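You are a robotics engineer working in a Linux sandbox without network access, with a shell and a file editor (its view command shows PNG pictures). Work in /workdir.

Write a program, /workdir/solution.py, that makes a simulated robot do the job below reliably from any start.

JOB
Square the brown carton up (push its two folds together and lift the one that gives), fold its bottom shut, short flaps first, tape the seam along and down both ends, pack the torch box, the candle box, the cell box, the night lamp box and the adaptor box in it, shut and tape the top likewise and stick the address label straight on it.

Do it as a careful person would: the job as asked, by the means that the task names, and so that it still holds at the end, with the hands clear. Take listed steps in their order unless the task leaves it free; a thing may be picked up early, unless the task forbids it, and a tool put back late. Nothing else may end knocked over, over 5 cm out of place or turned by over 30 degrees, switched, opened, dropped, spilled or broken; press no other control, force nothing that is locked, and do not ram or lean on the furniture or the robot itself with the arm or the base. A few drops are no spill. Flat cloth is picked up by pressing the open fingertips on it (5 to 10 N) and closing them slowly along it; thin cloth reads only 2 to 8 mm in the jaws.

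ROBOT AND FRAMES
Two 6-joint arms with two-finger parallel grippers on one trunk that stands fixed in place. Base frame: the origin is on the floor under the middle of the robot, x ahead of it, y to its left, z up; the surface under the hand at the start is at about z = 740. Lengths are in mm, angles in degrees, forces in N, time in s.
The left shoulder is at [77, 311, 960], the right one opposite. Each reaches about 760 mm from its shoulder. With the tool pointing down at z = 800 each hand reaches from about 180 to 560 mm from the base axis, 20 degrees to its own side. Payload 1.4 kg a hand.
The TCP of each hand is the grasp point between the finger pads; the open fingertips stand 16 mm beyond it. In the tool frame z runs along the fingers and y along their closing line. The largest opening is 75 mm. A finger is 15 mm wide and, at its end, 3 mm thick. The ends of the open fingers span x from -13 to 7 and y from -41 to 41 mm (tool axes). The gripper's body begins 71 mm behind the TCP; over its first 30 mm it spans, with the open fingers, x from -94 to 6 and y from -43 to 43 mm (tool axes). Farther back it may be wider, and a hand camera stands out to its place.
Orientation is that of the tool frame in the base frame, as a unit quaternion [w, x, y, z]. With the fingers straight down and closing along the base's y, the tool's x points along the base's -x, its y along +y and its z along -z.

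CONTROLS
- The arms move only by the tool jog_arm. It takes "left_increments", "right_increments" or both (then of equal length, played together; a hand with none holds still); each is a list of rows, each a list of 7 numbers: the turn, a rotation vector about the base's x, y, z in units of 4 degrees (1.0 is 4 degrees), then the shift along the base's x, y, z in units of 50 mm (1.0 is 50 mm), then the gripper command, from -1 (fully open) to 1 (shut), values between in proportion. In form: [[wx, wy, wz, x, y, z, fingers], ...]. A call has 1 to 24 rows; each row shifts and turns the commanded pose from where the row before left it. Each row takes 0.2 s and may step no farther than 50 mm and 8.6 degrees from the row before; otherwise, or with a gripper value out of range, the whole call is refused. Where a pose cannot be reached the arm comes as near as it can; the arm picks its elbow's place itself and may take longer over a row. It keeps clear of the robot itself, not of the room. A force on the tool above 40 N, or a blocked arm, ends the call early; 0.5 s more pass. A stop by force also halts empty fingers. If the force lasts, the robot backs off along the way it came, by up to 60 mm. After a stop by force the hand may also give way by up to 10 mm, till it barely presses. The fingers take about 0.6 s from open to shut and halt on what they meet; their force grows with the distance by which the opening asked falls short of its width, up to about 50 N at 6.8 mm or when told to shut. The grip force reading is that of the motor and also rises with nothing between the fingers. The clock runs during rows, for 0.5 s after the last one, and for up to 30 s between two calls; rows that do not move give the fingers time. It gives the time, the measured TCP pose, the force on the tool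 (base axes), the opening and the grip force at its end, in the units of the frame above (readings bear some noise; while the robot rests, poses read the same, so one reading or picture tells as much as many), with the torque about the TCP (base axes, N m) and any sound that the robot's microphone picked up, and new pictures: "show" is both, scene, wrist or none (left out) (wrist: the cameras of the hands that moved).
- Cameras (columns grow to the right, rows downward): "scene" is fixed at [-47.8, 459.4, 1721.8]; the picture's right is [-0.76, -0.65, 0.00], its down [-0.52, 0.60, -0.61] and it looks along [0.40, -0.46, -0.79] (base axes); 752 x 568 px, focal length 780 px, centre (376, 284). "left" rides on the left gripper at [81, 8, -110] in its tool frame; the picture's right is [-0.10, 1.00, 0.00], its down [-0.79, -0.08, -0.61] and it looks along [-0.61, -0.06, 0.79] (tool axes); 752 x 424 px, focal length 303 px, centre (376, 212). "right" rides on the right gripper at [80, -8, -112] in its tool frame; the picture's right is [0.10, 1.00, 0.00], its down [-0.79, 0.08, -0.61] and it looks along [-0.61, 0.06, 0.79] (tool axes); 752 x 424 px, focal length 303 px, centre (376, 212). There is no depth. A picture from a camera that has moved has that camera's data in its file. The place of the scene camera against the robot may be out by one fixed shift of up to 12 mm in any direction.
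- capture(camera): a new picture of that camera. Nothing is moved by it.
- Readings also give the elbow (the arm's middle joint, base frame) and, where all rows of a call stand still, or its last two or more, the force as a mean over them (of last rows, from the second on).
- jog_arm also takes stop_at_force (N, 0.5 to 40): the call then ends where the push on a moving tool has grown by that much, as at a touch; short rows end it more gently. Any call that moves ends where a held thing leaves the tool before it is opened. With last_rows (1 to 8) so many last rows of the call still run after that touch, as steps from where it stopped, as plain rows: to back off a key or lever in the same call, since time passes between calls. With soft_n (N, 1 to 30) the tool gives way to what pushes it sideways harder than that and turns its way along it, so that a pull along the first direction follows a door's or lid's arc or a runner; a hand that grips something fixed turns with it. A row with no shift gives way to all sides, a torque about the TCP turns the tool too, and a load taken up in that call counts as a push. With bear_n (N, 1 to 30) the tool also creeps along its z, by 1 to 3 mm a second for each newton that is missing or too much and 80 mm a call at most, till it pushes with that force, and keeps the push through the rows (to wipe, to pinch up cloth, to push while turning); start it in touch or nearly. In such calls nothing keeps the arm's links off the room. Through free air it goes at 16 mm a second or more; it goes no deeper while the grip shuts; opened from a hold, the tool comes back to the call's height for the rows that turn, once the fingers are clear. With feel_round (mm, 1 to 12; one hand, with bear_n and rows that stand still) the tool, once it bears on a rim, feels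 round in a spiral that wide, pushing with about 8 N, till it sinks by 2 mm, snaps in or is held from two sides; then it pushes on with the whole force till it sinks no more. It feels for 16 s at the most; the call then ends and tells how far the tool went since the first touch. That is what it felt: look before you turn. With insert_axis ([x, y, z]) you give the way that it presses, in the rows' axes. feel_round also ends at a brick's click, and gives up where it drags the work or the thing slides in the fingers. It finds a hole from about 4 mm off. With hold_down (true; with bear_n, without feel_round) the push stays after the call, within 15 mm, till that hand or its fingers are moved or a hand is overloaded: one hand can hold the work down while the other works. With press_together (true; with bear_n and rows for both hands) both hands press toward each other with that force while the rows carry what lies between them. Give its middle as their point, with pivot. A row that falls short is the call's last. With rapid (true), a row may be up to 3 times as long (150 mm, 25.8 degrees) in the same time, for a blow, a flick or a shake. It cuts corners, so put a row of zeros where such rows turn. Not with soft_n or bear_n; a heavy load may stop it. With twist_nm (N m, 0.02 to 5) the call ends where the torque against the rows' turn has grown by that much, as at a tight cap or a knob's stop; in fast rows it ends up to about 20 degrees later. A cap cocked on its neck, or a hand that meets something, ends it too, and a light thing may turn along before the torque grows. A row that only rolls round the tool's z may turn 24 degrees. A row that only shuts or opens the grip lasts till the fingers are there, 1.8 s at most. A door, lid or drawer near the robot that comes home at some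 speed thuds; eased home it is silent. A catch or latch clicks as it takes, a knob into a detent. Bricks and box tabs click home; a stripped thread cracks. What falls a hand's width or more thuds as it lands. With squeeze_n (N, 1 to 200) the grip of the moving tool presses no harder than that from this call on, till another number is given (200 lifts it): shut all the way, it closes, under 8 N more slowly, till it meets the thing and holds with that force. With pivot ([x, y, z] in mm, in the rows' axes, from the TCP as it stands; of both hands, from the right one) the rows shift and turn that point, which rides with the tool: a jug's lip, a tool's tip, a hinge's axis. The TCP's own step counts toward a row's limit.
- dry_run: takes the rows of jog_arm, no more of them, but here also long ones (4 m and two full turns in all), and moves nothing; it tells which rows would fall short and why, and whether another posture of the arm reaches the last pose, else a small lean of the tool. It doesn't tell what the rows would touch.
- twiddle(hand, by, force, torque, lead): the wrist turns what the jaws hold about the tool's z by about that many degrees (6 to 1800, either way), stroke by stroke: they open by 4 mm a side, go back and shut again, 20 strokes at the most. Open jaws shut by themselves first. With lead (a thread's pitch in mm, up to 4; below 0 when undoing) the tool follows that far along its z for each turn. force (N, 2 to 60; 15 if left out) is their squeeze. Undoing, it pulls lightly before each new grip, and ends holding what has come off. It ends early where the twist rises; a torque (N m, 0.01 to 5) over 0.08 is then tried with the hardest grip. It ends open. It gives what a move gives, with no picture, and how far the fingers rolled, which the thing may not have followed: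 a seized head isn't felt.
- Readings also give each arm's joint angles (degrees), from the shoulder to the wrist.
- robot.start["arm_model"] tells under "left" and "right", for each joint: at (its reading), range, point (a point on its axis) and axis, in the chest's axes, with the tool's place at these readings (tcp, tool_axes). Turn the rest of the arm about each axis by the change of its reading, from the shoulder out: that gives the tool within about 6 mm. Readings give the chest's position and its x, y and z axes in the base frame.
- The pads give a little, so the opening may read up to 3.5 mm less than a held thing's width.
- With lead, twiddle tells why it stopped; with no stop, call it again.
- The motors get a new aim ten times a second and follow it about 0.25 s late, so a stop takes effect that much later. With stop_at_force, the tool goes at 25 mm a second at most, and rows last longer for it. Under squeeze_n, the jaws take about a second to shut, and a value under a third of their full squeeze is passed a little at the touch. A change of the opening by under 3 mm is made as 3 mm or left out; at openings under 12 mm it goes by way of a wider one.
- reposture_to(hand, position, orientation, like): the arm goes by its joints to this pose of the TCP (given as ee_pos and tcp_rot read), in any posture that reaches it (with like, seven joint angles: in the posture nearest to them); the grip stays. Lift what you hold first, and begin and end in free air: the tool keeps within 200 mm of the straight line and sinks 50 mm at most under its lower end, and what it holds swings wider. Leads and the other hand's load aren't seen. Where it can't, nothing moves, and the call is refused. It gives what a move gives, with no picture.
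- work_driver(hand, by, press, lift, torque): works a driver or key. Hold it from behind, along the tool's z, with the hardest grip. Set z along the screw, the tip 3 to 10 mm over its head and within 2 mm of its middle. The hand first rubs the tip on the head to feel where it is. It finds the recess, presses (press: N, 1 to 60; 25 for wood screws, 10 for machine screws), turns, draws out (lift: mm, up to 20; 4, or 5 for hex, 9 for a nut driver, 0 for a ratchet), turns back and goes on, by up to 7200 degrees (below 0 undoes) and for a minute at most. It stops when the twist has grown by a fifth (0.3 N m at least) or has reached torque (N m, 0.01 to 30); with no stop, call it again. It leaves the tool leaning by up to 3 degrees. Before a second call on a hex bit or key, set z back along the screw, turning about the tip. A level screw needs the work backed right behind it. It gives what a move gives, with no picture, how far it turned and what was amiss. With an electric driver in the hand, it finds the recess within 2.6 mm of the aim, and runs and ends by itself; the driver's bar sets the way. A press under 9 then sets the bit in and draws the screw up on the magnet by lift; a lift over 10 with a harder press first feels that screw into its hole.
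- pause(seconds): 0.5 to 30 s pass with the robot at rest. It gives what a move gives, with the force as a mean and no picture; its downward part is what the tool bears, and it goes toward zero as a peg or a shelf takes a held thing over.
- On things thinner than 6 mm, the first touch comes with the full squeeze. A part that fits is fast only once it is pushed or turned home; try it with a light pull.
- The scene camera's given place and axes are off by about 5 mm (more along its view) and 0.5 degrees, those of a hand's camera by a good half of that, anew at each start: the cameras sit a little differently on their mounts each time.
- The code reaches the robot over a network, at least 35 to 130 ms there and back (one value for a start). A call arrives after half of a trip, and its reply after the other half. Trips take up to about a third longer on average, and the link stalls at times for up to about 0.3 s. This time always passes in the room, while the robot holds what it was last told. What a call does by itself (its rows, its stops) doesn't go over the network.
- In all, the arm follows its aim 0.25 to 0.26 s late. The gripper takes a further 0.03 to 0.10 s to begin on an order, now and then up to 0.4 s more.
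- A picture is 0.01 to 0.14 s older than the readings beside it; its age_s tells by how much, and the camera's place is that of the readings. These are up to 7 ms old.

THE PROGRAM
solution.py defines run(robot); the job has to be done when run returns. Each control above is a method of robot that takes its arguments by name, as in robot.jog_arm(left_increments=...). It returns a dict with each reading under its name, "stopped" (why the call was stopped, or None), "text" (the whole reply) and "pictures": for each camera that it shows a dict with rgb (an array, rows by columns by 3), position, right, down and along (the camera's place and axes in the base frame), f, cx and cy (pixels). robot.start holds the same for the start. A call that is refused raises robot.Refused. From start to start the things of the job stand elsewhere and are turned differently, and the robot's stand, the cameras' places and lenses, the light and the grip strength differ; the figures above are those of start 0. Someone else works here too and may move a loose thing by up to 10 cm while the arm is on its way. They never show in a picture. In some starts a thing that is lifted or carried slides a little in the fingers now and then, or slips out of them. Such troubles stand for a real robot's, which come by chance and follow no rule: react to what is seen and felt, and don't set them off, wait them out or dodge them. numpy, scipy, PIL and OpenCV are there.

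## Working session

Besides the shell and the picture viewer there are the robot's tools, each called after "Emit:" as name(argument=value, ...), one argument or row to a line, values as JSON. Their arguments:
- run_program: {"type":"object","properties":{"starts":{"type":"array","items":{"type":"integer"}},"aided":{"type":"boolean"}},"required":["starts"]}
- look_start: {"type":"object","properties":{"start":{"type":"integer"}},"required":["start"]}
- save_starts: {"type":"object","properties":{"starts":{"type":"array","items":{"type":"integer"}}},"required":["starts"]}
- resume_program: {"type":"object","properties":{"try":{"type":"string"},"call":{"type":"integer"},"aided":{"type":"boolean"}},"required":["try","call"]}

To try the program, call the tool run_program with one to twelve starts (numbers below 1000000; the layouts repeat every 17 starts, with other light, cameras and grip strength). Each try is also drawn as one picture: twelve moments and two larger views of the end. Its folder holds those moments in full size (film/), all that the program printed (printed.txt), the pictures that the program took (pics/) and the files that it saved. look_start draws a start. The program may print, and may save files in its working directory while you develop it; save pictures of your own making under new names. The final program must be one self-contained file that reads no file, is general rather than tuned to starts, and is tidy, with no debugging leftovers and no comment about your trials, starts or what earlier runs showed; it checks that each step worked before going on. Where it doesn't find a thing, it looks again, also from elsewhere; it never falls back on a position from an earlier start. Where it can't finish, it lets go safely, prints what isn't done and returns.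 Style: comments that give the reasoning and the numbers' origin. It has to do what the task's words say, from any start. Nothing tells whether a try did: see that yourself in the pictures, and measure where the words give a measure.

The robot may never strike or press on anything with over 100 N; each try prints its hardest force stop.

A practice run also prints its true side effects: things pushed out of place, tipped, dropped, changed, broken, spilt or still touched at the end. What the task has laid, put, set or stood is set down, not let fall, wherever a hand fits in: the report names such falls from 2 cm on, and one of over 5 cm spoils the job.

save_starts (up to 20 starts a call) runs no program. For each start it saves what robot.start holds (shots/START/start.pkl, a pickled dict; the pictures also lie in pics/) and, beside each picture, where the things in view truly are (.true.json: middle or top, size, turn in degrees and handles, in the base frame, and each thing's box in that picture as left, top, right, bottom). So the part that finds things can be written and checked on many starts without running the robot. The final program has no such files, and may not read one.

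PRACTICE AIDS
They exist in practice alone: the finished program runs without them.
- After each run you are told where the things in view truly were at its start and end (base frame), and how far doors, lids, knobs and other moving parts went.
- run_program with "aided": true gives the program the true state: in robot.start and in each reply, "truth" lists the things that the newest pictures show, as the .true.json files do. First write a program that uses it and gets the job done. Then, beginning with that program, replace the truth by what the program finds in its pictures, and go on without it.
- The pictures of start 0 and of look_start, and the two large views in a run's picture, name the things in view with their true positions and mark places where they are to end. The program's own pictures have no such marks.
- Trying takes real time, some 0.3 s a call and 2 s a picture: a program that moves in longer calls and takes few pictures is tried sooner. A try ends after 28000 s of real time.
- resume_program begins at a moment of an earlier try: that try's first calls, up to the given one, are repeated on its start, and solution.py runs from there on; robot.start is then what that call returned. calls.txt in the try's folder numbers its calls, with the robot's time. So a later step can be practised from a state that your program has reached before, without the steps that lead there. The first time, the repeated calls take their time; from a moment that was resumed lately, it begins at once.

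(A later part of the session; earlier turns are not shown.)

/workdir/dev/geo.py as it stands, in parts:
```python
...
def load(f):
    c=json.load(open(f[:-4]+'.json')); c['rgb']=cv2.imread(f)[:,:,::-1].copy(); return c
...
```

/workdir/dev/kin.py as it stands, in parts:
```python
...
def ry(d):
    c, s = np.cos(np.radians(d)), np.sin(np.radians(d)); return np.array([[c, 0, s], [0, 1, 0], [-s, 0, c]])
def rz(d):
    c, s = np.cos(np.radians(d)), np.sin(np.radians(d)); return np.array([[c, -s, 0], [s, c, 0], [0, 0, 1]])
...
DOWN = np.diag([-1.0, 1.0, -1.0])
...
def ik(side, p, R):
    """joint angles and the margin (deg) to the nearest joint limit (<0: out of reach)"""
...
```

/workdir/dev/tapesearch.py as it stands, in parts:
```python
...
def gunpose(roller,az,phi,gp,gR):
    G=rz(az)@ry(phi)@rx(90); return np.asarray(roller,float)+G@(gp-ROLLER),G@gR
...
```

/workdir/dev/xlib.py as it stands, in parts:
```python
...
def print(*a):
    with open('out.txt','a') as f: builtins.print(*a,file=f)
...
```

```bash
cd /workdir/dev && cat kin.py xlib.py off5.py mk.sh fake.py last.sh
```

```text
import numpy as np
from scipy.spatial.transform import Rotation

SIDES = ("left", "right")
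def unit(v):
    v = np.asarray(v, float); return v / np.linalg.norm(v)
def rot(axis, deg):
    return Rotation.from_rotvec(unit(axis) * np.radians(deg)).as_matrix()
def rx(d):
    c, s = np.cos(np.radians(d)), np.sin(np.radians(d)); return np.array([[1, 0, 0], [0, c, -s], [0, s, c]])
def ry(d):
    c, s = np.cos(np.radians(d)), np.sin(np.radians(d)); return np.array([[c, 0, s], [0, 1, 0], [-s, 0, c]])
def rz(d):
    c, s = np.cos(np.radians(d)), np.sin(np.radians(d)); return np.array([[c, -s, 0], [s, c, 0], [0, 0, 1]])
def rotvec(R):
    return np.degrees(Rotation.from_matrix(R).as_rotvec())
def from_rotvec(v):
    return Rotation.from_rotvec(np.radians(v)).as_matrix()
def from_quat(q):
    return Rotation.from_quat([q[1], q[2], q[3], q[0]]).as_matrix()
def to_quat(R):
    q = Rotation.from_matrix(R).as_quat(); return [float(q[3]), float(q[0]), float(q[1]), float(q[2])]
DOWN = np.diag([-1.0, 1.0, -1.0])
def fk_model(m, q, chest=np.array([0,0,960.])):
    R = np.eye(3); t = np.zeros(3)
    for i in range(7):
        if i == 2: continue
        Ri = rot(m['axis'][i], q[i] - m['at'][i]); p = np.array(m['point'][i])
        t = t + R @ (p - Ri @ p); R = R @ Ri
    return chest + t + R @ np.array(m['tcp']), R @ np.array(m['tool_axes']).T

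SIGN = {"left": -1.0, "right": 1.0}
LIMITS = np.array([[-148, 173], [-88, 118], [20, 175], [-88, 88], [2, 178], [-118, 118]], float)
TOOL0 = np.array([[0, 0, 1.0], [0, 1, 0], [-1, 0, 0]])
def arm_base(side):
    return np.array([60.0, -300.0 * SIGN[side], 960.0])
def fk(side, q, links=False):
    s = SIGN[side]
    R = rz(s * q[0]); shoulder = arm_base(side) + R @ [20.0, 0, 0]
    R = R @ ry(q[1]); elbow = shoulder + R @ [0, 0, 264.0]
    R = R @ ry(q[2] - 90); wrist = elbow + R @ [245.0, 0, 60.0]
    R = R @ ry(q[3]); centre = wrist + R @ [74.0, 0, 0]
    R = R @ rz(-s * (q[4] - 90)) @ rx(s * q[5]) @ TOOL0
    p = centre + R @ [44.0, 0, 166.3]
    return (p, R, [shoulder, elbow, wrist, centre]) if links else (p, R)
def ik(side, p, R):
    """joint angles and the margin (deg) to the nearest joint limit (<0: out of reach)"""
    s = SIGN[side]
    c = np.asarray(p, float) - R @ [44.0, 0, 166.3] - arm_base(side)
    az = np.degrees(np.arctan2(c[1], c[0]))
    M = rz(-az) @ R @ TOOL0.T
    yaw = np.degrees(np.arcsin(np.clip(M[1, 0], -1, 1)))
    pitch = np.degrees(np.arctan2(-M[2, 0], M[0, 0]))
    if pitch < -120: pitch += 360
    roll = np.degrees(np.arctan2(-M[1, 2], M[1, 1]))
    r = np.hypot(c[0], c[1]) - 20 - 74 * np.cos(np.radians(pitch))
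    h = c[2] + 74 * np.sin(np.radians(pitch))
    a, b, d = 264.0, np.hypot(245, 60), np.hypot(r, h)
    over = max(0.0, d - (a + b))
    bend = np.degrees(np.arccos(np.clip((d * d - a * a - b * b) / (2 * a * b), -1, 1)))
    q1 = np.degrees(np.arctan2(r, h) - np.arctan2(b * np.sin(np.radians(bend)), a + b * np.cos(np.radians(bend))))
    q2 = bend + np.degrees(np.arctan2(60, 245))
    q = np.array([s * az, q1, q2, pitch + 90 - q1 - q2, 90 - s * yaw, s * roll])
    margin = min((q - LIMITS[:, 0]).min(), (LIMITS[:, 1] - q).min(), bend - 8 - over)
    return q, margin
def tool(z, x=None, y=None):
    z = unit(z)
    if x is not None:
        x = unit(np.asarray(x, float) - z * np.dot(x, z)); y = np.cross(z, x)
    else:
        y = unit(np.asarray(y, float) - z * np.dot(y, z)); x = np.cross(y, z)
    return np.column_stack([x, y, z])
def jacobian(side, q, at=(0, 0, 0)):
    p, R = fk(side, q); J = np.zeros((6, 6))
    for i in range(6):
        p2, R2 = fk(side, q + np.eye(6)[i] * .01)
        J[:3, i] = (p2 + R2 @ at - p - R @ at) / 1000 / np.radians(.01); J[3:, i] = rotvec(R2 @ R.T) / .01
    return J
import pickle, time
np.set_printoptions(precision=1, suppress=True, linewidth=170)
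OFF={'left':np.array([-1.48,0.52,-0.2,2.27,0.83,-2.5]),'right':np.array([0.3,-1.13,1.07,-1.92,-0.96,2.82])}
def true_of(h,p,R): return fk(h,ik(h,p,R)[0]+OFF[h])
def read_of(h,p,R): return fk(h,ik(h,p,R)[0]-OFF[h])
class X:
    def __init__(s, robot):
        s.r = robot; s.last = robot.start; s.log=[]
        s.cmd = {h: s.pose(h) for h in SIDES}
        s.grip = {h: 1 - 2 * s.last[h + '_width'] / 75. if s.last[h+'_finger_force']<3 else 1. for h in SIDES}
    def pose(s, h): return true_of(h,np.array(s.last[h + '_ee_pos'], float), from_quat(s.last[h + '_tcp_rot']))
    def rep(s, tag='', hands=SIDES):
        for h in hands:
            p, R = s.pose(h)
            I=lambda v:','.join(str(int(round(a))) for a in v); print(f"#{len(s.log)} {tag} {h[0]} p", I(p), 'e', I(p - s.cmd[h][0]), I(rotvec(R @ s.cmd[h][1].T)), 'F', I(s.last[h + '_contact_force']), 'w', s.last[h + '_width'], 'STOP' if s.last['stopped'] else '')
    def go(s, left=None, right=None, gl=None, gr=None, v=150, w=35, hold=0, tag='', **kw):
        paths = {'left': left, 'right': right}
        for h, g in (('left', gl), ('right', gr)):
            if g is not None: s.grip[h] = float(np.clip(1 - 2 * g / 75., -1, 1))
            if paths[h] is None and g is not None: paths[h] = s.cmd[h]
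        paths = {h: (p if isinstance(p, list) else [p]) for h, p in paths.items() if p is not None}
        rows = {h: [] for h in paths}
        for k in range(max(len(p) for p in paths.values())):
            d = {}
            for h in paths:
                p, R = paths[h][min(k, len(paths[h]) - 1)]
                p = np.asarray(p, float)
                m = ik(h, p, R)
                if m[1] < 0: print('!! IK', h, p, m)
                a=read_of(h,*s.cmd[h]); b=read_of(h,p,R); d[h] = (b[0]-a[0], rotvec(b[1] @ a[1].T)); s.cmd[h] = (p, R)
            n = max(1, int(np.ceil(max(max(np.linalg.norm(a) / (v * .2), np.linalg.norm(b) / (w * .2)) for a, b in d.values())-1e-6)))
            for h in paths: rows[h] += [[*map(float, d[h][1] / n / 4), *map(float, d[h][0] / n / 50), s.grip[h]]] * n
        for h in paths: rows[h] += [[0, 0, 0, 0, 0, 0, s.grip[h]]] * hold
        n = len(next(iter(rows.values()))); show = kw.pop('show', None)
        for i in range(0, n, 24):
            a = {h + '_increments': r[i:i + 24] for h, r in rows.items()}
            if show and i + 24 >= n: a['show'] = show
            s.last = s.r.jog_arm(**a, **kw)
            s.log.append(dict(tag=tag, cmd=dict(s.cmd), **{k: v for k, v in s.last.items() if k != 'pictures'}))
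            for l in s.last['text'].split('\n'):
                if not l.startswith(('left_','right_','chest','time','left joints allow','right joints allow','truth','stops so')): print('  >>',l[:300])
            if 'out of reach' in s.last['text'] and not s.last['stopped']: s.last['stopped']='short'
            if s.last['stopped']: break
        if tag or s.last['stopped']: s.rep(tag, list(paths))
        if s.last['stopped']:
            s.sync(list(paths))
        return s.last
    def sync(s, hands=SIDES):
        st=s.last['stopped']
        s.last=s.r.jog_arm(**{h+'_increments':[[0,0,0,0,0,0,s.grip[h]]]*4 for h in hands}); s.log.append(dict(tag='sync'))
        for h in hands:
            q=ik(h,*s.pose(h))[0]; s.cmd[h]=fk(h,q-np.degrees(jacobian(h,q).T@np.r_[s.last[h+'_contact_force'],s.last[h+'_moment']]/KP))
        s.last['stopped']=st
    def truth(s, rep=None, pat=''):
        rep = rep or s.last
        T = {t['name']: t for t in rep.get('truth', [])}
        if pat is not None:
            for n, t in T.items():
                if pat in n: print('   T', {k: v for k, v in t.items() if k not in ('box', 'moves', 'shut_open')})
        return T
    def save(s): pickle.dump(s.log, open('log.pkl', 'wb'))
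CAM = {'left': (np.array([81., 8, -110]), np.array([[-.1, 1, 0], [-.79, -.08, -.61], [-.61, -.06, .79]]).T),
       'right': (np.array([80., -8, -112]), np.array([[.1, 1, 0], [-.79, .08, -.61], [-.61, .06, .79]]).T)}
def cam_pose(h, target, dist, az, el, spin=0, aim=(0,-0.35)):
    """tool pose whose camera looks at target from direction az (deg, direction of view), el (down)"""
    R = rz(az) @ ry(el - 71.7) @ DOWN
    c, C = CAM[h]
    d = R @ C @ unit([aim[0], aim[1], 1])
    R = rot(d, spin) @ R
    return np.array(target) - d * dist - R @ c, R
import builtins
def print(*a):
    with open('out.txt','a') as f: builtins.print(*a,file=f)
def brief(x, rep=None, pat='carton'):
    T=x.truth(rep,None); o=[]
    for n,t in sorted(T.items()):
        if pat not in n or 'leaflet' in n or 'inside' in n: continue
        if 'now' in t: o.append('' if abs(t['now'])<.5 or 'back wall' in n else ''.join(w[0] for w in n.split()[2:])+f"={t['now']:.1f}")
        else: o.append(f"{n}:{t['centre']} yaw {t['yaw']} tilt {t['tilt']}")
    print('   T',' '.join(filter(None,o))); return T
def jpath(x,h,P,n=None):
    q0=ik(h,*x.cmd[h])[0]; q1=ik(h,*P)[0]; n=n or max(1,int(np.abs(q1-q0).max()/12)+1)
    return [fk(h,q0+(q1-q0)*(k+1)/n) for k in range(n)]
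def tip(p,R,at=(0,0,16.)): return (np.asarray(p,float)-R@at,R)
KP=np.array([80,80,80,10,10,10.])
def push(h,P,F,at=(0,0,16.)):
    q=ik(h,*P)[0]; return fk(h,q+np.degrees(jacobian(h,q,at)[:3].T@F/KP))
def settle(x,n=2,**T):
    for i in range(n):
        x.go(**{h:(x.cmd[h][0]+(P[0]-x.pose(h)[0]),x.cmd[h][1]) for h,P in T.items()})
ROLLER=np.array([234,-39,0.])
def gunpose(roller,az,phi,gp,gR):
    G=rz(az)@ry(phi)@rx(90); return np.asarray(roller,float)+G@(gp-ROLLER),G@gR
def loaded(h,P,*loads):
    q=ik(h,*P)[0]; return fk(h,q+np.degrees(sum(jacobian(h,q,at)[:3].T@np.asarray(F,float) for F,at in loads)/KP))
GUNCOM=np.array([135,15,0.])
def anchor(x,hands=SIDES):
    for h in hands:
        P=x.pose(h);t=x.last['time'];x.last=x.r.reposture_to(hand=h,position=list(x.last[h+'_ee_pos']),orientation=list(x.last[h+'_tcp_rot']),like=list(x.last[h+'_joint angles']));x.cmd[h]=P;x.log.append(dict(tag='anchor'))
def servo(x,steps,cap=25,log=False,**kw):
    """steps: list of {hand:(pose,F,at)}; the deflection of each step is carried into the next"""
    if not hasattr(x,'I'): x.I={h:np.zeros(6) for h in SIDES}
    for k,s in enumerate(steps):
        q={h:ik(h,*P)[0] for h,(P,F,at) in s.items()}
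        x.go(**{h:fk(h,q[h]+np.degrees(jacobian(h,q[h],at)[:3].T@F/KP)+x.I[h]) for h,(P,F,at) in s.items()},v=100,**(kw if k==len(steps)-1 else {}))
        o=''
        for h,(P,F,at) in s.items():
            p,R=x.pose(h);x.I[h]+=q[h]-ik(h,p,R)[0];o+=f" {h[0]} e{np.round(p+R@at-P[0]-P[1]@at)} F{np.round(x.last[h+'_contact_force'])}"
        if log: print('   ',k,o)
        if x.last['stopped'] or max(np.linalg.norm(x.last[h+'_contact_force']) for h in s)>cap: print('CAP');return
OFF={'left':np.array([0.36,-0.79,1.17,-1.57,1.11,0.12]),'right':np.array([-0.09,1.81,-2.14,1.5,0.31,0.03])}
#!/bin/bash
cd /workdir/dev; cat kin.py xlib.py "$@" > ../solution.py
"""offline stub: runs solution.py with a robot that just follows; usage fake.py RUN (start state = last log entry)"""
import sys,pickle,runpy,os,numpy as np
sys.path.insert(0,'/workdir/dev');from kin import *
L=[l for l in pickle.load(open(f'/workdir/runs/{sys.argv[1]}/log.pkl','rb')) if 'text' in l]
class R:
    class Refused(Exception): pass
    def __init__(s): s.start={k:v for k,v in L[-1].items() if k not in ('tag','cmd')};s.s=dict(s.start);s.s['text']='time';s.s['stopped']=None
    def jog_arm(s,**k):
        for h in SIDES:
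            for r in k.get(h+'_increments',[]):
                s.s[h+'_ee_pos']=np.array(s.s[h+'_ee_pos'])+np.array(r[3:6])*50;s.s[h+'_tcp_rot']=to_quat(from_rotvec(np.array(r[:3])*4)@from_quat(s.s[h+'_tcp_rot']))
        return dict(s.s)
    def reposture_to(s,hand,position,orientation,**k): s.s[hand+'_ee_pos']=position;s.s[hand+'_tcp_rot']=orientation;return dict(s.s)
    def pause(s,**k): return dict(s.s)
os.chdir('/tmp');open('out.txt','w');runpy.run_path('/workdir/solution.py')['run'](R());print(''.join(l for l in open('out.txt') if '!!' in l)[:1500] or 'IK fine')
ls -d /workdir/runs/*/ | tail -1
```

```bash
cd /workdir/dev && for f in e9.py e11.py e13.py e14.py e15.py e16.py e17.py e8.py; do echo "#### $f"; cat $f; done
```

```text
#### e9.py
def run(robot):
    x = X(robot)
    T=brief(x)
    c=np.array(T['brown carton']['centre']); c[2]=740; A=rz(T['brown carton']['yaw']+90)
    W=lambda a,b,z: c+A@[a,b,z]
    RL=A@ry(-25)@rz(-90)@DOWN
    RR=A@rx(35)@DOWN;lo=np.array([-3,-18,16.])
    x.go(right=tip(W(0,-274,50),RR,lo),gr=36,gl=0)
    x.go(left=[tip(W(-60,20,100),RL),tip(W(-137,20,30),RL),tip(W(-137,20,5),RL)],tag='a')
    settle(x,left=tip(W(-137,20,7),RL))
    x.go(left=(x.cmd['left'][0]+A@[20,0,0],RL),v=20,tag='b')
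    x.go(left=(x.cmd['left'][0]+A@[0,0,-25],RL),v=30,tag='c')
    x.go(right=[tip(W(0,-274,-2),RR,lo),tip(W(0,-246,-2),RR,lo)],v=50,tag='d')
    def arc(t,Ft=3,Fr=6,out=0):
        r=np.array([0,-np.cos(np.radians(t)),np.sin(np.radians(t))]);tg=np.array([0,r[2],-r[1]])
        p=np.array([0,-110,3.5])+(150+out)*r+[0,21/np.tan(np.radians(max(t,55))),-21+3.5];p[2]=max(p[2],0)
        return push('right',tip(W(*p),RR,lo),A@(Ft*tg-Fr*r),lo)
    for t in (15,30,45,60,75,90):
        x.go(right=[arc(t-7),arc(t)],v=40,tag=str(t),show='scene'); brief(x)
    x.go(left=[(x.cmd['left'][0]+[-15,0,50],RL),(x.cmd['left'][0]+[-15,120,100],RL)],show='scene'); brief(x)
    x.go(left=jpath(x,'left',cam_pose('left',W(-50,0,75),330,-50,35)),show='both'); brief(x)
    for t in (105,120,135):
        x.go(right=[arc(t-7),arc(t)],v=40,tag=str(t),show='scene'); brief(x)
    x.go(right=[arc(t,0,0,10) for t in (120,105,90,75,60)],v=60,show='scene'); brief(x)
    x.go(right=arc(60,0,0,60),left=x.cmd['left'],hold=15,show='both'); brief(x)
    x.save()
#### e11.py
def run(robot):
    x = X(robot);x.grip['right']=1-2*36/75;x.sync()
    c=np.array([421,29,740.]); A=rz(4)
    W=lambda a,b,z: c+A@[a,b,z]
    RR=A@rx(35)@DOWN;lo=np.array([-3,-18,16.])
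    def arc(t,Ft=3,Fr=6,out=0):
        r=np.array([0,-np.cos(np.radians(t)),np.sin(np.radians(t))]);tg=np.array([0,r[2],-r[1]])
        p=np.array([0,-110,3.5])+(150+out)*r+[0,21/np.tan(np.radians(max(t,55))),-21+3.5];p[2]=max(p[2],0)
        return push('right',tip(W(*p),RR,lo),A@(Ft*tg-Fr*r),lo)
    c=np.array([410,17,740.]);A=rz(1);th=np.radians(88.6)
    al=40;R0=rz(al)@tool([1,0,0],y=[0,0,1]);R0=max((R0,R0@rz(180)),key=lambda R:ik('right',[400,-150,980],rz(15)@np.array([[0,1,0],[0,0,-1],[-1,0,0]])@R)[1])
    g=np.array([-115,-150*np.cos(th),150*np.sin(th)+4])
    x.go(right=jpath(x,'right',(W(-160,-40,230),A@ry(20)@R0)),gr=60)
    x.go(right=[(W(-160,-40,165),A@ry(20)@R0),(W(*g),A@ry(20)@R0)],tag='at',show='scene');brief(x)
    x.go(right=(W(*g)+[8,0,25],A@ry(15)@R0),gr=0,v=30,hold=3,tag='pinch',show='scene');brief(x)
    F=rz(15)@np.array([[0,1,0],[0,0,-1],[-1,0,0]]);o=np.array([400,-80,740+126.])+F@(g-[0,0,77])
    x.go(right=(W(*g)+[30,0,130],A@ry(25)@R0),left=cam_pose('left',[400,-80,900],330,-70,35),show='scene');brief(x)
    x.go(right=jpath(x,'right',(o+[0,0,70],F@R0)),left=x.cmd['left'],show='both',tag='air');brief(x)
    x.go(right=(o+[0,0,0],F@R0),left=x.cmd['left'],v=40,show='both',tag='down');brief(x)
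    x.go(gr=40,hold=3);x.go(right=(o+[0,0,70],F@R0),left=x.cmd['left'],show='both');brief(x)
    x.save()
#### e13.py
def run(robot):
    x = X(robot);anchor(x)
    c=np.array([410,17,740.]);A=rz(1);th=np.radians(88.6)
    W=lambda a,b,z: c+A@[a,b,z]
    U=np.array([[0,1,0],[0,0,-1],[-1,0,0]])
    al=40;R0=rz(al)@tool([1,0,0],y=[0,0,1]);R0=max((R0,R0@rz(180)),key=lambda R:ik('right',[400,-150,980],rz(15)@U@R)[1])
    g=np.array([-115,-150*np.cos(th),150*np.sin(th)+4])
    x.go(right=(x.cmd['right'][0]+[-50,0,60],x.cmd['right'][1]),left=tip([400,260,1020],ry(-20)@DOWN))
    x.go(right=jpath(x,'right',(W(-175,-50,230),A@ry(20)@R0)),gr=60)
    x.go(right=[(W(-175,-50,165),A@ry(20)@R0),(W(*g),A@ry(20)@R0)],tag='at',show='scene');brief(x)
    x.go(right=(W(*g)+[8,0,25],A@ry(15)@R0),gr=0,v=30,hold=3,tag='pinch')
    F=rz(80)@U;o=np.array([385,-10,740+126.])+F@(g-[0,0,77])
    x.go(right=(W(*g)+[30,0,130],A@ry(25)@R0))
    x.go(right=jpath(x,'right',(o+[0,0,60],F@R0)))
    x.go(right=(o+[0,0,0],F@R0),v=40,tag='down')
    x.go(gr=40,hold=3);x.go(right=(o+[0,0,60],F@R0),show='scene');T=brief(x)
    A=rz(80);c=np.array([385,-10,917.])
    if abs(T['brown carton']['yaw']+100)<10: A=rz(T['brown carton']['yaw']+180);c=np.array(T['brown carton']['centre'])+A@[9,-77,51]
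    RR=tool(A@[.35,-.2,-.9],x=A@[-1,0,0]);RL=tool(A@[-.35,-.2,-.9],x=A@[1,0,0])
    def arc(s,t,r=52):
        t=np.radians(t);return tip(W(s*(116-r*np.sin(t)),-10,-4+r*np.cos(t)+3),RL if s>0 else RR,(-3,0,16))
    x.go(right=jpath(x,'right',tip(W(-165,0,110),RR)),left=jpath(x,'left',tip(W(165,0,110),RL)),gr=0,gl=0)
    x.go(right=tip(W(-165,0,50),RR),left=tip(W(165,0,50),RL),tag='start',show='scene');brief(x)
    def fold(ts,**k): x.go(right=[arc(-1,t) for t in ts],left=[arc(1,t) for t in ts],v=60,show='both',**k);brief(x)
    fold((0,20,45),tag='45');fold((70,90),tag='90');fold((60,30,0,-20))
    fold((20,45,70,90));robot.pause(seconds=10);fold((60,30,0))
    fold((20,45,70,90,110,135),tag='135');robot.pause(seconds=5);fold((110,90,60,30))
    x.save()
#### e14.py
def run(robot):
    x = X(robot);anchor(x)
    A=rz(80);c=np.array([310,12,866.])+A@[4,-77,51]
    W=lambda a,b,z: c+A@[a,b,z]
    RR=tool(A@[.35,-.2,-.9],x=A@[-1,0,0]);RL=tool(A@[-.35,-.2,-.9],x=A@[1,0,0]);at=(-13,0,16)
    def arc(s,t,F,r=60):
        t=np.radians(t);n=np.array([-s*np.cos(t),0,-np.sin(t)])
        return push('left' if s>0 else 'right',tip(W(*(np.array([s*(110-r*np.sin(t)),10*s,-4+r*np.cos(t)])-3.5*n)),RL if s>0 else RR,at),A@n*F,at)
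    def fold(ts,F=5.5,**k): x.go(right=[arc(-1,t,F) for t in ts],left=[arc(1,t,F) for t in ts],v=60,show='both',**k);brief(x)
    fold((0,),0);fold((0,20,45),tag='45');fold((70,90),tag='90');fold((60,30,10),0)
    fold((45,70,90));robot.pause(seconds=10);fold((90,));fold((60,30),0)
    fold((70,90,110,135),tag='135');robot.pause(seconds=5);fold((110,90,60,40),0)
    x.save()
#### e15.py
def run(robot):
    x = X(robot);anchor(x)
    A=rz(83);c=np.array([386,3,917.])
    W=lambda a,b,z: c+A@[a,b,z]
    x.go(right=(x.cmd['right'][0]+[0,-20,90],x.cmd['right'][1]),left=[(x.cmd['left'][0]+[0,20,90],x.cmd['left'][1])])
    x.go(left=jpath(x,'left',tip([400,200,1020],rz(-30)@ry(-40)@DOWN)))
    G=lambda z:(W(0,77,z),A@ry(-30)@DOWN)
    x.go(right=jpath(x,'right',G(115)),gr=40);x.go(right=G(62));x.go(gr=0,hold=3,tag='pinch');x.go(right=G(100))
    A=rz(12);c=np.array([410,-100,917.])
    x.go(right=jpath(x,'right',G(100)));x.go(right=G(60),v=40);x.go(gr=40,hold=3);x.go(right=G(115),show='scene');T=brief(x)
    if abs(T['brown carton']['yaw']+168)<10: A=rz(T['brown carton']['yaw']+180);c=np.array(T['brown carton']['centre'])+A@[0,-77,51]
    RR=A@rx(35)@ry(-15)@DOWN;RL=A@rx(-45)@ry(-15)@DOWN;at=(-3,0,16)
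    def arc(s,t,F,r=55,out=6.5):
        t=np.radians(t);n=np.array([0,-s*np.cos(t),-np.sin(t)])
        return push('left' if s>0 else 'right',tip(W(*(np.array([0,s*(75-r*np.sin(t)),r*np.cos(t)])-out*n)),RL if s>0 else RR,at),A@n*F,at)
    x.go(right=jpath(x,'right',arc(-1,0,0,110,40)),left=jpath(x,'left',arc(1,0,0,110,40)),gr=0)
    def fold(ts,*a,**k): x.go(right=[arc(-1,t,*a) for t in ts],left=[arc(1,t,*a) for t in ts],v=60,**k);'show' in k and brief(x)
    fold((0,),0,60,30);fold((0,),0,60);fold((0,20,45),7,60,tag='45',show='scene');fold((70,90),7,55,tag='90',show='both');robot.pause(seconds=8);fold((70,50,30),0,show='both')
    fold((30,),0,90,40)
    x.save()
#### e16.py
def run(robot):
    x = X(robot);anchor(x)
    A=rz(13);c=np.array([389,-21,866.])+A@[0,-77,51]
    W=lambda a,b,z: c+A@[a,b,z]
    RR=A@rx(25)@ry(-15)@DOWN;RL=A@rx(-30)@ry(-15)@DOWN;at=np.array((-3,0,16))
    def arc(s,t,F,r=55,out=6.5):
        t=np.radians(t);n=np.array([0,-s*np.cos(t),-np.sin(t)])
        return tip(W(*(np.array([0,s*(75-r*np.sin(t)),r*np.cos(t)])-out*n)),RL if s>0 else RR,at),A@n*F,at
    def fold(ts,*a,**k): servo(x,[dict(right=arc(-1,t,*a),left=arc(1,t,*a)) for t in ts],log=True,**k);'show' in k and brief(x)
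    fold((0,),0,64,30);fold((0,),0,64);fold((5,10,20,30,40),5,64,show='scene');fold((50,60,70,80,88),5,58,show='both');robot.pause(seconds=8)
    del x.I;fold((70,45),0,show='both')
    fold((30,),0,90,40)
    x.save()
#### e17.py
def run(robot):
    x = X(robot)
    rng=np.random.default_rng(0);out=[]
    x.go(left=jpath(x,'left',(np.array([300,480,1050.]),rz(30)@ry(-50)@DOWN)),right=jpath(x,'right',(np.array([400,-200,900.]),ry(-10)@DOWN)))
    p0,R0=read_of('right',*x.cmd['right'])
    while len(out)<260:
        p=rng.uniform([130,-480,760],[380,150,980]);az=np.degrees(np.arctan2(p[1]+300,p[0]-60))
        R=rz(az+rng.uniform(-70,70))@ry(-rng.uniform(-10,75))@DOWN@rz(rng.uniform(-130,130))
        q,m=ik('right',p,R)
        if m<6: continue
        L=fk('right',q,True)[2]
        if min(max(a[0]-150,a[2]-900) for a in (L[2],L[3],p,p+R@[80,0,-110]))>90 or min(max(a[0]-150,a[2]-900) for a in (L[2],L[3],p,p+R@[80,0,-110]))<-10: continue
        try: t=robot.dry_run(right_increments=[[*(rotvec(R@R0.T)/4),*((p-p0)/50),-1]])['text']
        except robot.Refused as e: t='REF '+str(e)
        out.append((p,R,t))
    pickle.dump(out,open('dry.pkl','wb'))
    c=np.array([400,-130,930.])
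    x.go(left=jpath(x,'left',cam_pose('left',c,330,-75,25,aim=(0,-.25))))
    for roll,g in((-75,75),(-75,0),(15,0),(15,75),(105,75),(105,0)):
        R=rz(roll)@DOWN
        x.go(right=jpath(x,'right',(c+R@[44,0,80],R)),left=x.cmd['left'],gr=g,hold=4,show='both')
    x.save()
#### e8.py
def run(robot):
    x = X(robot)
    H=np.array([346,-372,769.]);G=rz(2);gR=ry(-25)@DOWN;gp=np.array([20,0,-2.])
    x.go(right=jpath(x,'right',(H+G@gp+[0,0,90],G@gR)),left=jpath(x,'left',cam_pose('left',[440,-140,760],260,-75,40)))
    x.go(right=(H+G@gp,G@gR),v=80);settle(x,right=(H+G@gp,G@gR))
    x.go(gr=0,hold=5,tag='grip')
    p,R=x.pose('right');gp=G.T@(p-H);gp[1]=0
    x.go(right=(H+G@gp+[0,0,170],G@gR))
    az=12;d=rz(az)[:,0];r0=np.array([490,-130,751+12.])
    P=lambda s,z,phi,F=0:loaded('right',gunpose(r0-d*s+[0,0,z],az,phi,gp,gR),([0,0,4.],gR.T@(GUNCOM-gp)),([0,0,-F],gR.T@(ROLLER-gp)))
    x.go(right=jpath(x,'right',P(0,50,75)),tag='up',show='scene');brief(x,pat='gun')
    def st(tag,*a):
        x.go(right=P(*a),left=x.cmd['left'],v=40,w=15,hold=5,show='wrist');x.rep(tag,['right']);p,R=x.pose('right');print('    roller',p+R@gR.T@(ROLLER-gp),x.last['right_moment']);x.truth(pat='tape')
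    st('hover',0,10,75);st('press',0,0,75,18);st('pull',40,0,75,18);st('pull',80,0,75,18);st('lift',80,30,75)
    st('down',80,0,50,10);st('pull',140,0,50,10);st('lift',150,40,50)
    x.save()
```

View /workdir/start0/pics/000_scene.png

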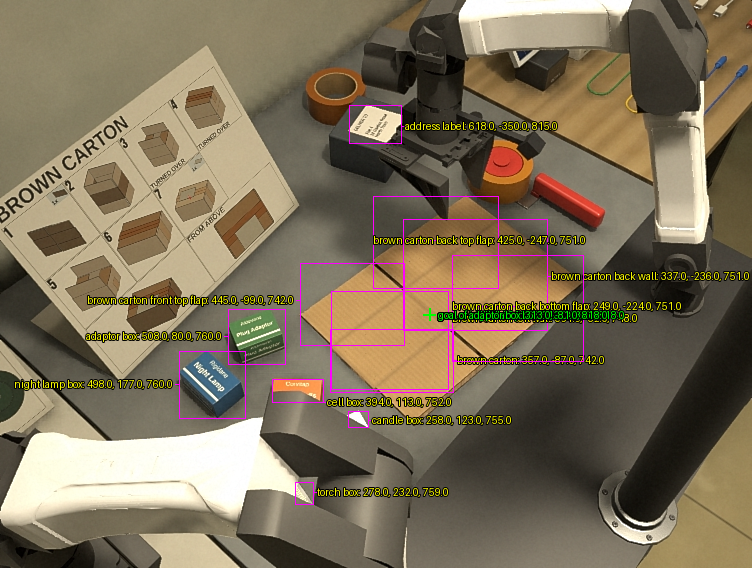

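```bash
cd /workdir/dev && cat tapesearch.py mont.py lay.py; ls ../runs/012_start5 ../runs/012_start5/pics ../runs/019_start5/pics | head -70; tail -22 ../runs/019_start5/out.txt
```

```text
import sys;sys.path.insert(0,'/workdir/dev')
from kin import *
ROLLER=np.array([234,-39,0.])
def gunpose(roller,az,phi,gp,gR):
    G=rz(az)@ry(phi)@rx(90); return np.asarray(roller,float)+G@(gp-ROLLER),G@gR
def score(h,c,az,tau,top,gx=25,rev=False):
    gR=ry(-tau)@DOWN@(rz(180) if rev else np.eye(3));gp=np.array([gx,0,0.]);d=rz(az)[:,0];m=99
    for s,z,phis in((125,-40,(75,85,95)),(110,12,(60,70,80)),(-125,-40,(25,35,40)),(-135,-40,(60,))):
        m=min(m,max(ik(h,*gunpose(np.r_[c,top]+d*s+[0,0,z],az,phi,gp,gR))[1] for phi in phis))
    return m
if __name__=='__main__':
  for h in SIDES[::-1]:
   for tau in(0,25,45):
    for top in(846,918):
      print(h,'tau',tau,'top',top)
      for x in(500,450,400,350,300):
        o=[]
        for y in(100,0,-100,-200):
            ok=[az for az in range(-180,180,10) if score(h,[x,y],az,tau,top)>6]
            o.append(f'{ok[0]}..{ok[-1]}({len(ok)})'.ljust(16) if ok else '-'.ljust(16))
        print('  x',x,*o)
#!/usr/bin/env python3
"""mont.py out cols scale files... ; file may have :l,t,r,b crop suffix"""
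import sys
from PIL import Image, ImageDraw
out,cols,sc=sys.argv[1],int(sys.argv[2]),float(sys.argv[3])
ims=[];crop=None
for f in sys.argv[4:]:
    if f.startswith('@'):
        crop=tuple(map(int,f[1:].split(','))) if len(f)>1 else None; continue
    im=Image.open(f).convert('RGB')
    if crop: im=im.crop(crop)
    im=im.resize((int(im.width*sc),int(im.height*sc)),Image.LANCZOS)
    p=f.split('/'); ImageDraw.Draw(im).text((3,3),(p[-3][-10:]+' ' if len(p)>2 else '')+p[-1][:-4],fill=(255,255,0))
    ims.append(im)
w=max(i.width for i in ims);h=max(i.height for i in ims)
W=Image.new('RGB',(w*min(cols,len(ims)),h*((len(ims)+cols-1)//cols)))
for k,i in enumerate(ims): W.paste(i,((k%cols)*w,(k//cols)*h))
W.save(out)
import json,glob,numpy as np
def things(s):
    T={}
    for f in glob.glob(f'/workdir/shots/{s}/pics/*.true.json'):
        for t in json.load(open(f))['things']: T[t['name']]=t
    return T
../runs/012_start5:
calls.txt
film
film.png
log.pkl
out.txt
pics
printed.txt
solution.py

../runs/012_start5/pics:
000_left.json
000_left.png
000_right.json
000_right.png
000_scene.json
000_scene.png
009_scene.json
009_scene.png
010_left.json
010_left.png
010_right.json
010_right.png
011_left.json
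011_left.png
011_right.json
011_right.png
013_left.json
013_left.png
013_right.json
013_right.png
014_left.json
014_left.png
014_right.json
014_right.png
016_left.json
016_left.png
016_right.json
016_right.png
017_left.json
017_left.png
017_right.json
017_right.png
019_left.json
019_left.png
019_right.json
019_right.png
020_left.json
020_left.png
020_right.json
020_right.png

../runs/019_start5/pics:
049_scene.json
049_scene.png
052_left.json
052_left.png
052_right.json
052_right.png
052_scene.json
052_scene.png
053_left.json
053_left.png
053_right.json
053_right.png
053_scene.json
053_scene.png
054_left.json
054_left.png
054_right.json
   T brown carton:[310.0, 12.0, 866.0] yaw -99.0 tilt 90 bbf=1.5 lw=87.8 rbf=0.8 rw=87.8
#4 45 l p 386,98,967 e 7,20,9 3,-2,2 F 1,5,4 w 0.0 
#4 45 r p 374,-99,963 e -2,-29,2 -5,0,-2 F -4,-8,2 w 0.0 
   T brown carton:[309.0, 12.0, 866.0] yaw -97.0 tilt 90 bbf=1.4 lbf=35.0 lw=89.1 rbf=28.4 rw=89.1
#5 90 l p 384,76,925 e 12,-7,17 -2,-4,0 F -2,3,5 w 0.0 
#5 90 r p 379,-77,929 e 11,0,22 1,-4,0 F -2,-3,7 w 0.0 
   T brown carton:[310.0, 12.0, 866.0] yaw -97.0 tilt 90 bbf=1.4 lbf=96.2 lw=89.1 rbf=94.0 rw=89.1
   T brown carton:[310.0, 13.0, 866.0] yaw -97.0 tilt 90 bbf=1.4 lbf=48.8 lw=89.1 rbf=47.1 rw=89.1
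   T brown carton:[310.0, 14.0, 866.0] yaw -97.0 tilt 90 bbf=1.4 lbf=96.9 lw=89.0 rbf=97.1 rw=89.0
   T brown carton:[310.0, 14.0, 866.0] yaw -97.0 tilt 90 bbf=1.4 lbf=97.8 lw=89.0 rbf=98.5 rw=89.0
   T brown carton:[310.0, 14.0, 866.0] yaw -97.0 tilt 90 bbf=1.4 lbf=57.5 lw=88.9 rbf=58.2 rw=88.9
#10 135 l p 396,74,907 e 18,-42,41 -10,-5,-2 F -2,-5,12 w 0.0 
#10 135 r p 374,-86,881 e 16,26,18 6,-4,1 F 2,6,4 w 0.0 
   T brown carton:[311.0, 14.0, 866.0] yaw -97.0 tilt 90 bbf=1.4 fbf=6.0 lbf=114.9 lw=88.8 rbf=159.1 rw=88.8
   T brown carton:[310.0, 14.0, 866.0] yaw -97.0 tilt 90 bbf=1.4 fbf=1.2 lbf=66.9 lw=88.4 rbf=94.8 rw=88.4
```

```bash
cd /workdir/dev && python tapesearch.py | head -38; python - <<'E'
import sys;sys.path.insert(0,'/workdir/dev')
from tapesearch import *
np.set_printoptions(precision=0,suppress=True)
for tau in (0,25):
  gR=ry(-tau)@DOWN;gp=np.array([25,0,0.])
  for c in ([400,-100],[450,-150]):
    az=-90;d=rz(az)[:,0]
    for s,z,phi in((125,-40,85),(110,12,70),(0,12,50),(-125,-40,35),(-135,-40,60)):
        print(tau,c,s,phi,*ik('right',*gunpose(np.r_[c,918]+d*s+[0,0,z],az,phi,gp,gR)))
E
python mont.py /tmp/m.png 2 0.9 ../runs/012_start5/pics/011_left.png ../runs/012_start5/pics/017_left.png
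```

```text
right tau 0 top 846
  x 500 -                -                -                -               
  x 450 -                -                -                -               
  x 400 -                -                -                -               
  x 350 -                -                -                -               
  x 300 -                -                -                -               
right tau 0 top 918
  x 500 -                -                -                -               
  x 450 -                -                -                -               
  x 400 -                -                -                -               
  x 350 -                -                -                -               
  x 300 -                -                -                -               
right tau 25 top 846
  x 500 -                -                -                -               
  x 450 -                -                -                -               
  x 400 -                -                10..10(1)        -               
  x 350 -                -                -                -               
  x 300 -                30..30(1)        -                -               
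right tau 25 top 918
  x 500 -                -                -                -               
  x 450 -                -                0..0(1)          -10..-10(1)     
  x 400 -                -                -                -               
  x 350 -                20..20(1)        -                -               
  x 300 -                30..30(1)        -                -               
right tau 45 top 846
  x 500 -                -                -                -               
  x 450 -                -                -                0..0(1)         
  x 400 -                -                10..10(1)        -10..0(2)       
  x 350 -                30..30(1)        20..20(1)        -               
  x 300 -                30..40(2)        -                -               
right tau 45 top 918
  x 500 -                -                -                -               
  x 450 -                -                -                -10..-10(1)     
  x 400 -                -                -                -               
  x 350 -                -                -                -               
  x 300 -                30..30(1)        -                -               
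left tau 0 top 846
  x 500 -                -                -                -               
0 [400, -100] 125 85 [ 16. -26. 167. -51. 106. 175.] -57.0
0 [400, -100] 110 70 [ 32. -27. 154. -36. 122. 160.] -42.0
0 [400, -100] 0 50 [ 58.   5. 133. -48. 148. 140.] -22.0
0 [400, -100] -125 35 [ 68.  42.  99. -51. 158. 125.] -7.000000000000014
0 [400, -100] -135 60 [ 66.  28. 112. -51. 156. 150.] -32.0
0 [450, -150] 125 85 [  0. -12. 159. -57.  90. 175.] -57.0
0 [450, -150] 110 70 [ 15. -20. 149. -40. 105. 160.] -42.0
0 [450, -150] 0 50 [ 45.   3. 135. -48. 135. 140.] -22.0
0 [450, -150] -125 35 [ 60.  38. 106. -54. 150. 125.] -7.000000000000014
0 [450, -150] -135 60 [ 56.  25. 118. -53. 146. 150.] -31.99999999999997
25 [400, -100] 125 85 [  18.  -37.  145.    8.  109. -176.] -58.42858071574281
25 [400, -100] 110 70 [  38.  -26.  127.   21.  133. -178.] -60.484483177508
25 [400, -100] 0 50 [  62.   13.   94.   44.  158. -164.] -45.998184149981
25 [400, -100] -125 35 [  71.   73.   14.  101.  166. -139.] -33.532556645233285
25 [400, -100] -135 60 [  68.   36.   68.   55.  157. -146.] -27.776859843851383
25 [450, -150] 125 85 [  2. -26. 140.   0.  94. 176.] -58.234867695081704
25 [450, -150] 110 70 [ 21. -23. 127.  12. 117. 171.] -53.12377088688086
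25 [450, -150] 0 50 [ 51.   6. 106.  21. 151. 176.] -57.68298675194933
25 [450, -150] -125 35 [  64.   50.   57.   53.  165. -168.] -50.476472001353045
25 [450, -150] -135 60 [  59.   26.   85.   31.  152. -163.] -45.460407152597895
```

View /tmp/m.png

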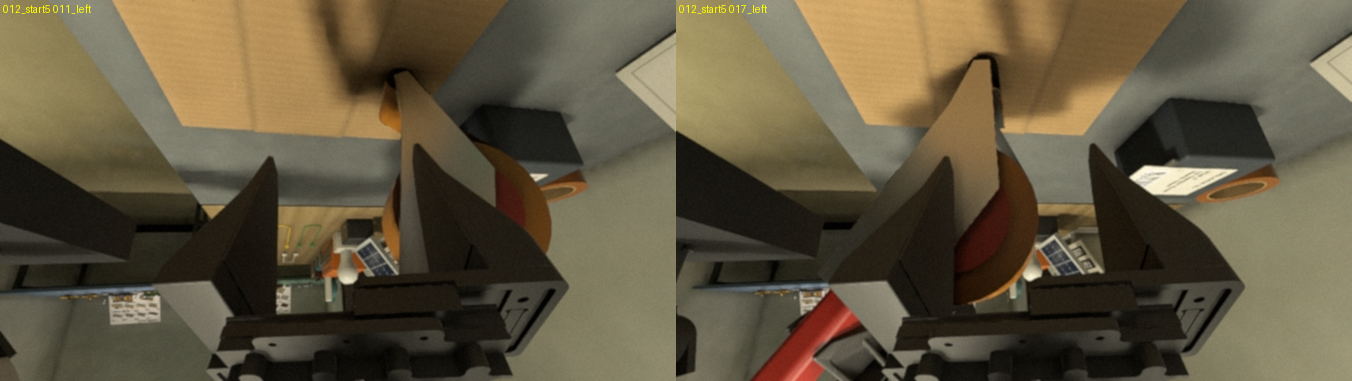

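```bash
cd /workdir && ls runs/00[1-5]*/pics/*right.png | tr '\n' ' ' | sed 's/runs\///g;s/pics\///g' | cut -c1-2500; echo; python - <<'E'
import json
for t in json.load(open('/workdir/shots/5/pics/000_scene.true.json'))['things']:
    if 'tape' in t['name'] or 'gun' in t['name'] or 'label' in t['name']: print(t)
E
cat runs/012_start5/out.txt | cut -c1-200 | head -40
```

```text
002_start6/000_right.png 002_start6/001_right.png 002_start6/005_right.png 002_start6/007_right.png 002_start6/009_right.png 002_start6/011_right.png 002_start6/012_right.png 002_start6/013_right.png 002_start6/014_right.png 003_start6/000_right.png 003_start6/001_right.png 003_start6/002_right.png 003_start6/003_right.png 003_start6/004_right.png 003_start6/005_right.png 004_start6/000_right.png 004_start6/001_right.png 004_start6/002_right.png 004_start6/009_right.png 004_start6/013_right.png 005_start5/000_right.png 005_start5/029_right.png 005_start5/030_right.png 005_start5/032_right.png 005_start5/033_right.png 005_start5/035_right.png 005_start5/036_right.png 005_start5/038_right.png 005_start5/041_right.png 005_start5/042_right.png 005_start5/043_right.png 005_start5/045_right.png 005_start5/046_right.png 005_start5/048_right.png 005_start5/049_right.png 005_start5/050_right.png 005_start5/052_right.png 005_start6/000_right.png 005_start6/032_right.png 005_start6/035_right.png 005_start6/036_right.png 005_start6/037_right.png 005_start6/038_right.png 005_start6/040_right.png 005_start6/043_right.png 005_start6/046_right.png 005_start6/049_right.png 005_start6/052_right.png 005_start6/053_right.png 005_start6/054_right.png 005_start6/056_right.png 005_start6/057_right.png 005_start6/058_right.png 005_start6/059_right.png 005_start9/000_right.png 005_start9/027_right.png 005_start9/028_right.png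 005_start9/030_right.png 005_start9/031_right.png 005_start9/032_right.png 005_start9/033_right.png 005_start9/035_right.png 005_start9/036_right.png 005_start9/040_right.png 005_start9/041_right.png 005_start9/043_right.png 005_start9/044_right.png 005_start9/046_right.png 005_start9/047_right.png 005_start9/051_right.png 005_start9/054_right.png 

{'name': 'address label', 'centre': [630.0, -210.0, 815.0], 'size': [76.0, 114.0, 0.0], 'yaw': -90.0, 'tilt': 0, 'foot_top_z': [814.0, 816.0]}
#5 grip r p 365,-372,766 e 1,0,2 0,0,0 F 1,1,1 w 21.8 
#7 up r p 471,-137,1027 e -2,-8,-26 -6,2,0 F -6,0,-5 w 21.8 
   T red tape gun:[505.0, -131.0, 960.0] yaw 10.0 tilt 89
#8 hover r p 472,-133,992 e -2,-4,-21 -5,2,0 F 1,0,-3 w 21.8 
    roller [ 493.3 -137.1  774.7] [-0.13, 0.2, -0.01]
   T {'name': 'red tape gun', 'centre': [506.0, -126.0, 926.0], 'size': [307.0, 125.0, 58.0], 'yaw': 12.0, 'tilt': 90, 'foot_top_z': [761.0, 1091.0], 'handles': [[464.0, -135.0, 1011.0]]}
#9 press r p 472,-136,974 e 11,7,66 10,-3,-3 F 1,-2,14 w 21.8 
    roller [ 487.6 -144.6  756.3] [-0.32, -0.1, -0.04]
   T {'name': 'red tape gun', 'centre': [504.0, -129.0, 913.0], 'size': [307.0, 125.0, 58.0], 'yaw': 11.0, 'tilt': 90, 'foot_top_z': [748.0, 1077.0], 'handles': [[465.0, -138.0, 999.0]]}
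#10 pull r p 441,-141,970 e 21,10,56 11,-9,-2 F 2,-1,11 w 21.8 
    roller [ 482.8 -146.8  755.8] [0.13, -0.65, 0.0]
   T {'name': 'red tape gun', 'centre': [482.0, -131.0, 913.0], 'size': [307.0, 125.0, 58.0], 'yaw': 11.0, 'tilt': 89, 'foot_top_z': [747.0, 1079.0], 'handles': [[432.0, -142.0, 993.0]]}
#11 pull r p 408,-149,966 e 26,10,46 11,-12,-1 F 3,0,10 w 21.8 
    roller [ 464.4 -152.8  755.4] [0.3, -0.92, 0.0]
   T {'name': 'red tape gun', 'centre': [453.0, -138.0, 912.0], 'size': [307.0, 125.0, 58.0], 'yaw': 11.0, 'tilt': 88, 'foot_top_z': [746.0, 1078.0], 'handles': [[397.0, -150.0, 987.0]]}
#12 lift r p 393,-150,994 e -4,-5,-35 -6,3,1 F 0,0,-7 w 21.8 
    roller [ 406.6 -157.5  776.5] [-0.09, 0.16, 0.01]
   T {'name': 'red tape gun', 'centre': [424.0, -144.0, 925.0], 'size': [307.0, 125.0, 58.0], 'yaw': 10.0, 'tilt': 89, 'foot_top_z': [761.0, 1090.0], 'handles': [[384.0, -152.0, 1011.0]]}
#13 down r p 305,-167,949 e 12,1,20 5,-6,0 F 1,-2,4 w 21.8 
    roller [ 402.  -150.2  754.6] [0.15, -0.54, -0.04]
   T {'name': 'red tape gun', 'centre': [360.0, -150.0, 904.0], 'size': [307.0, 125.0, 58.0], 'yaw': 15.0, 'tilt': 91, 'foot_top_z': [745.0, 1063.0], 'handles': [[289.0, -168.0, 965.0]]}
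#14 pull r p 249,-181,946 e 15,0,11 4,-7,-1 F 1,1,3 w 21.8 
    roller [ 354.6 -165.1  755.8] [0.26, -0.66, -0.01]
   T {'name': 'red tape gun', 'centre': [306.0, -164.0, 901.0], 'size': [307.0, 125.0, 58.0], 'yaw': 13.0, 'tilt': 90, 'foot_top_z': [745.0, 1057.0], 'handles': [[233.0, -181.0, 959.0]]}
#15 lift r p 237,-182,988 e -6,-3,-17 -4,3,2 F 0,0,-4 w 21.8 
    roller [ 342.9 -162.6  797.9] [-0.16, 0.3, 0.01]
   T {'name': 'red tape gun', 'centre': [293.0, -164.0, 939.0], 'size': [307.0, 125.0, 58.0], 'yaw': 15.0, 'tilt': 90, 'foot_top_z': [783.0, 1096.0], 'handles': [[220.0, -183.0, 998.0]]}
```

```bash
cd /workdir && python dev/mont.py /tmp/m.png 3 0.8 @100,0,700,300 runs/003_start6/pics/00[1-5]_right.png runs/004_start6/pics/009_left.png runs/004_start6/pics/013_left.png 2>&1; ls runs/004_start6/pics | grep png | tr '\n' ' '
```

```text
000_left.png 000_right.png 000_scene.png 001_left.png 001_right.png 001_scene.png 002_left.png 002_right.png 002_scene.png 003_scene.png 004_scene.png 005_scene.png 006_scene.png 007_scene.png 008_scene.png 009_left.png 009_right.png 009_scene.png 010_scene.png 011_scene.png 012_scene.png 013_left.png 013_right.png 013_scene.png 014_scene.png 015_scene.png 018_scene.png 
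```

View /tmp/m.png

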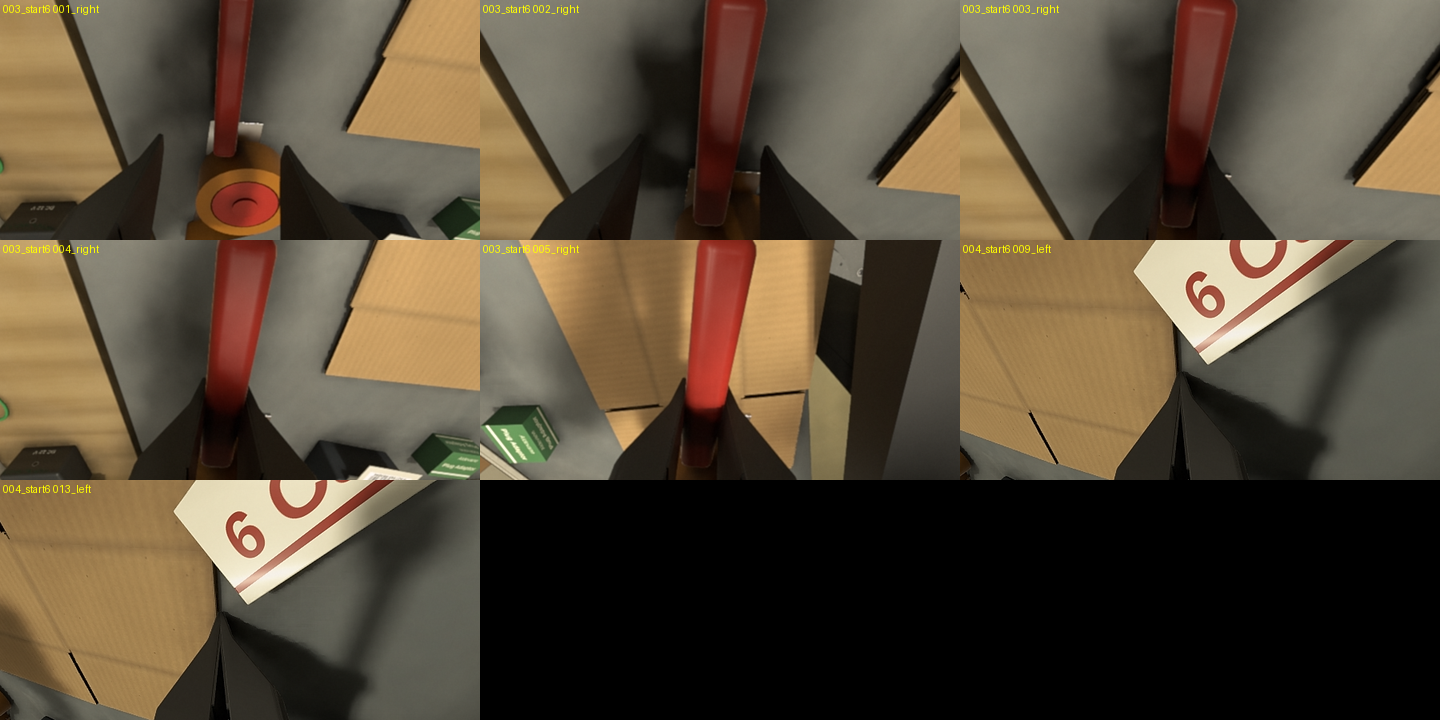

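```bash
cd /workdir && python dev/mont.py /tmp/m.png 3 0.8 @76,0,676,260 runs/002_start6/pics/0{05,07,09,11,12,13}_right.png
```

```text
(no output)
```

View /tmp/m.png

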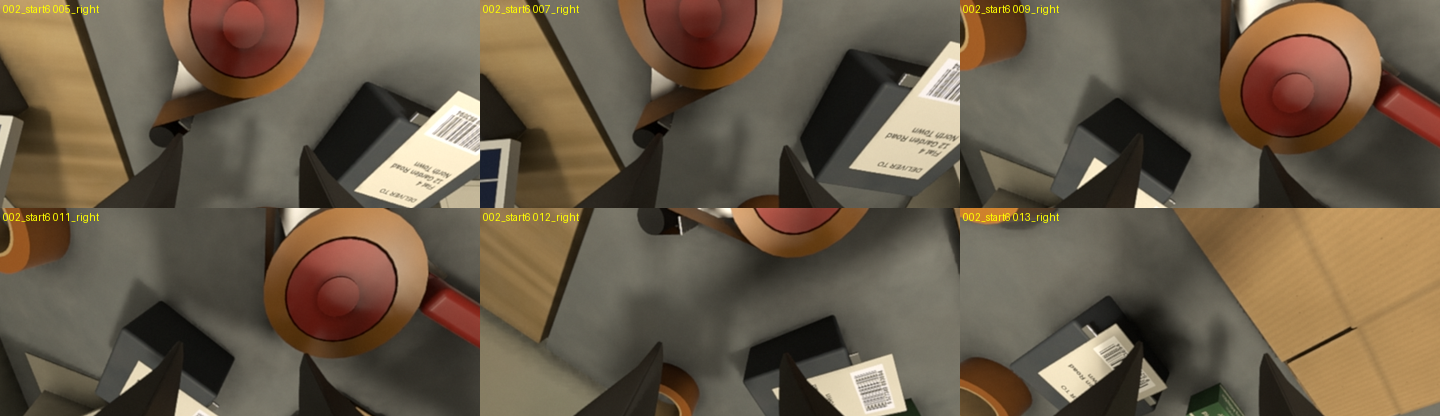

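```bash
cd /workdir && python dev/mont.py /tmp/m.png 3 3 @240,70,400,210 runs/002_start6/pics/005_right.png @255,0,415,140 runs/002_start6/pics/012_right.png @390,60,550,200 runs/012_start5/pics/010_left.png
```

```text
(no output)
```

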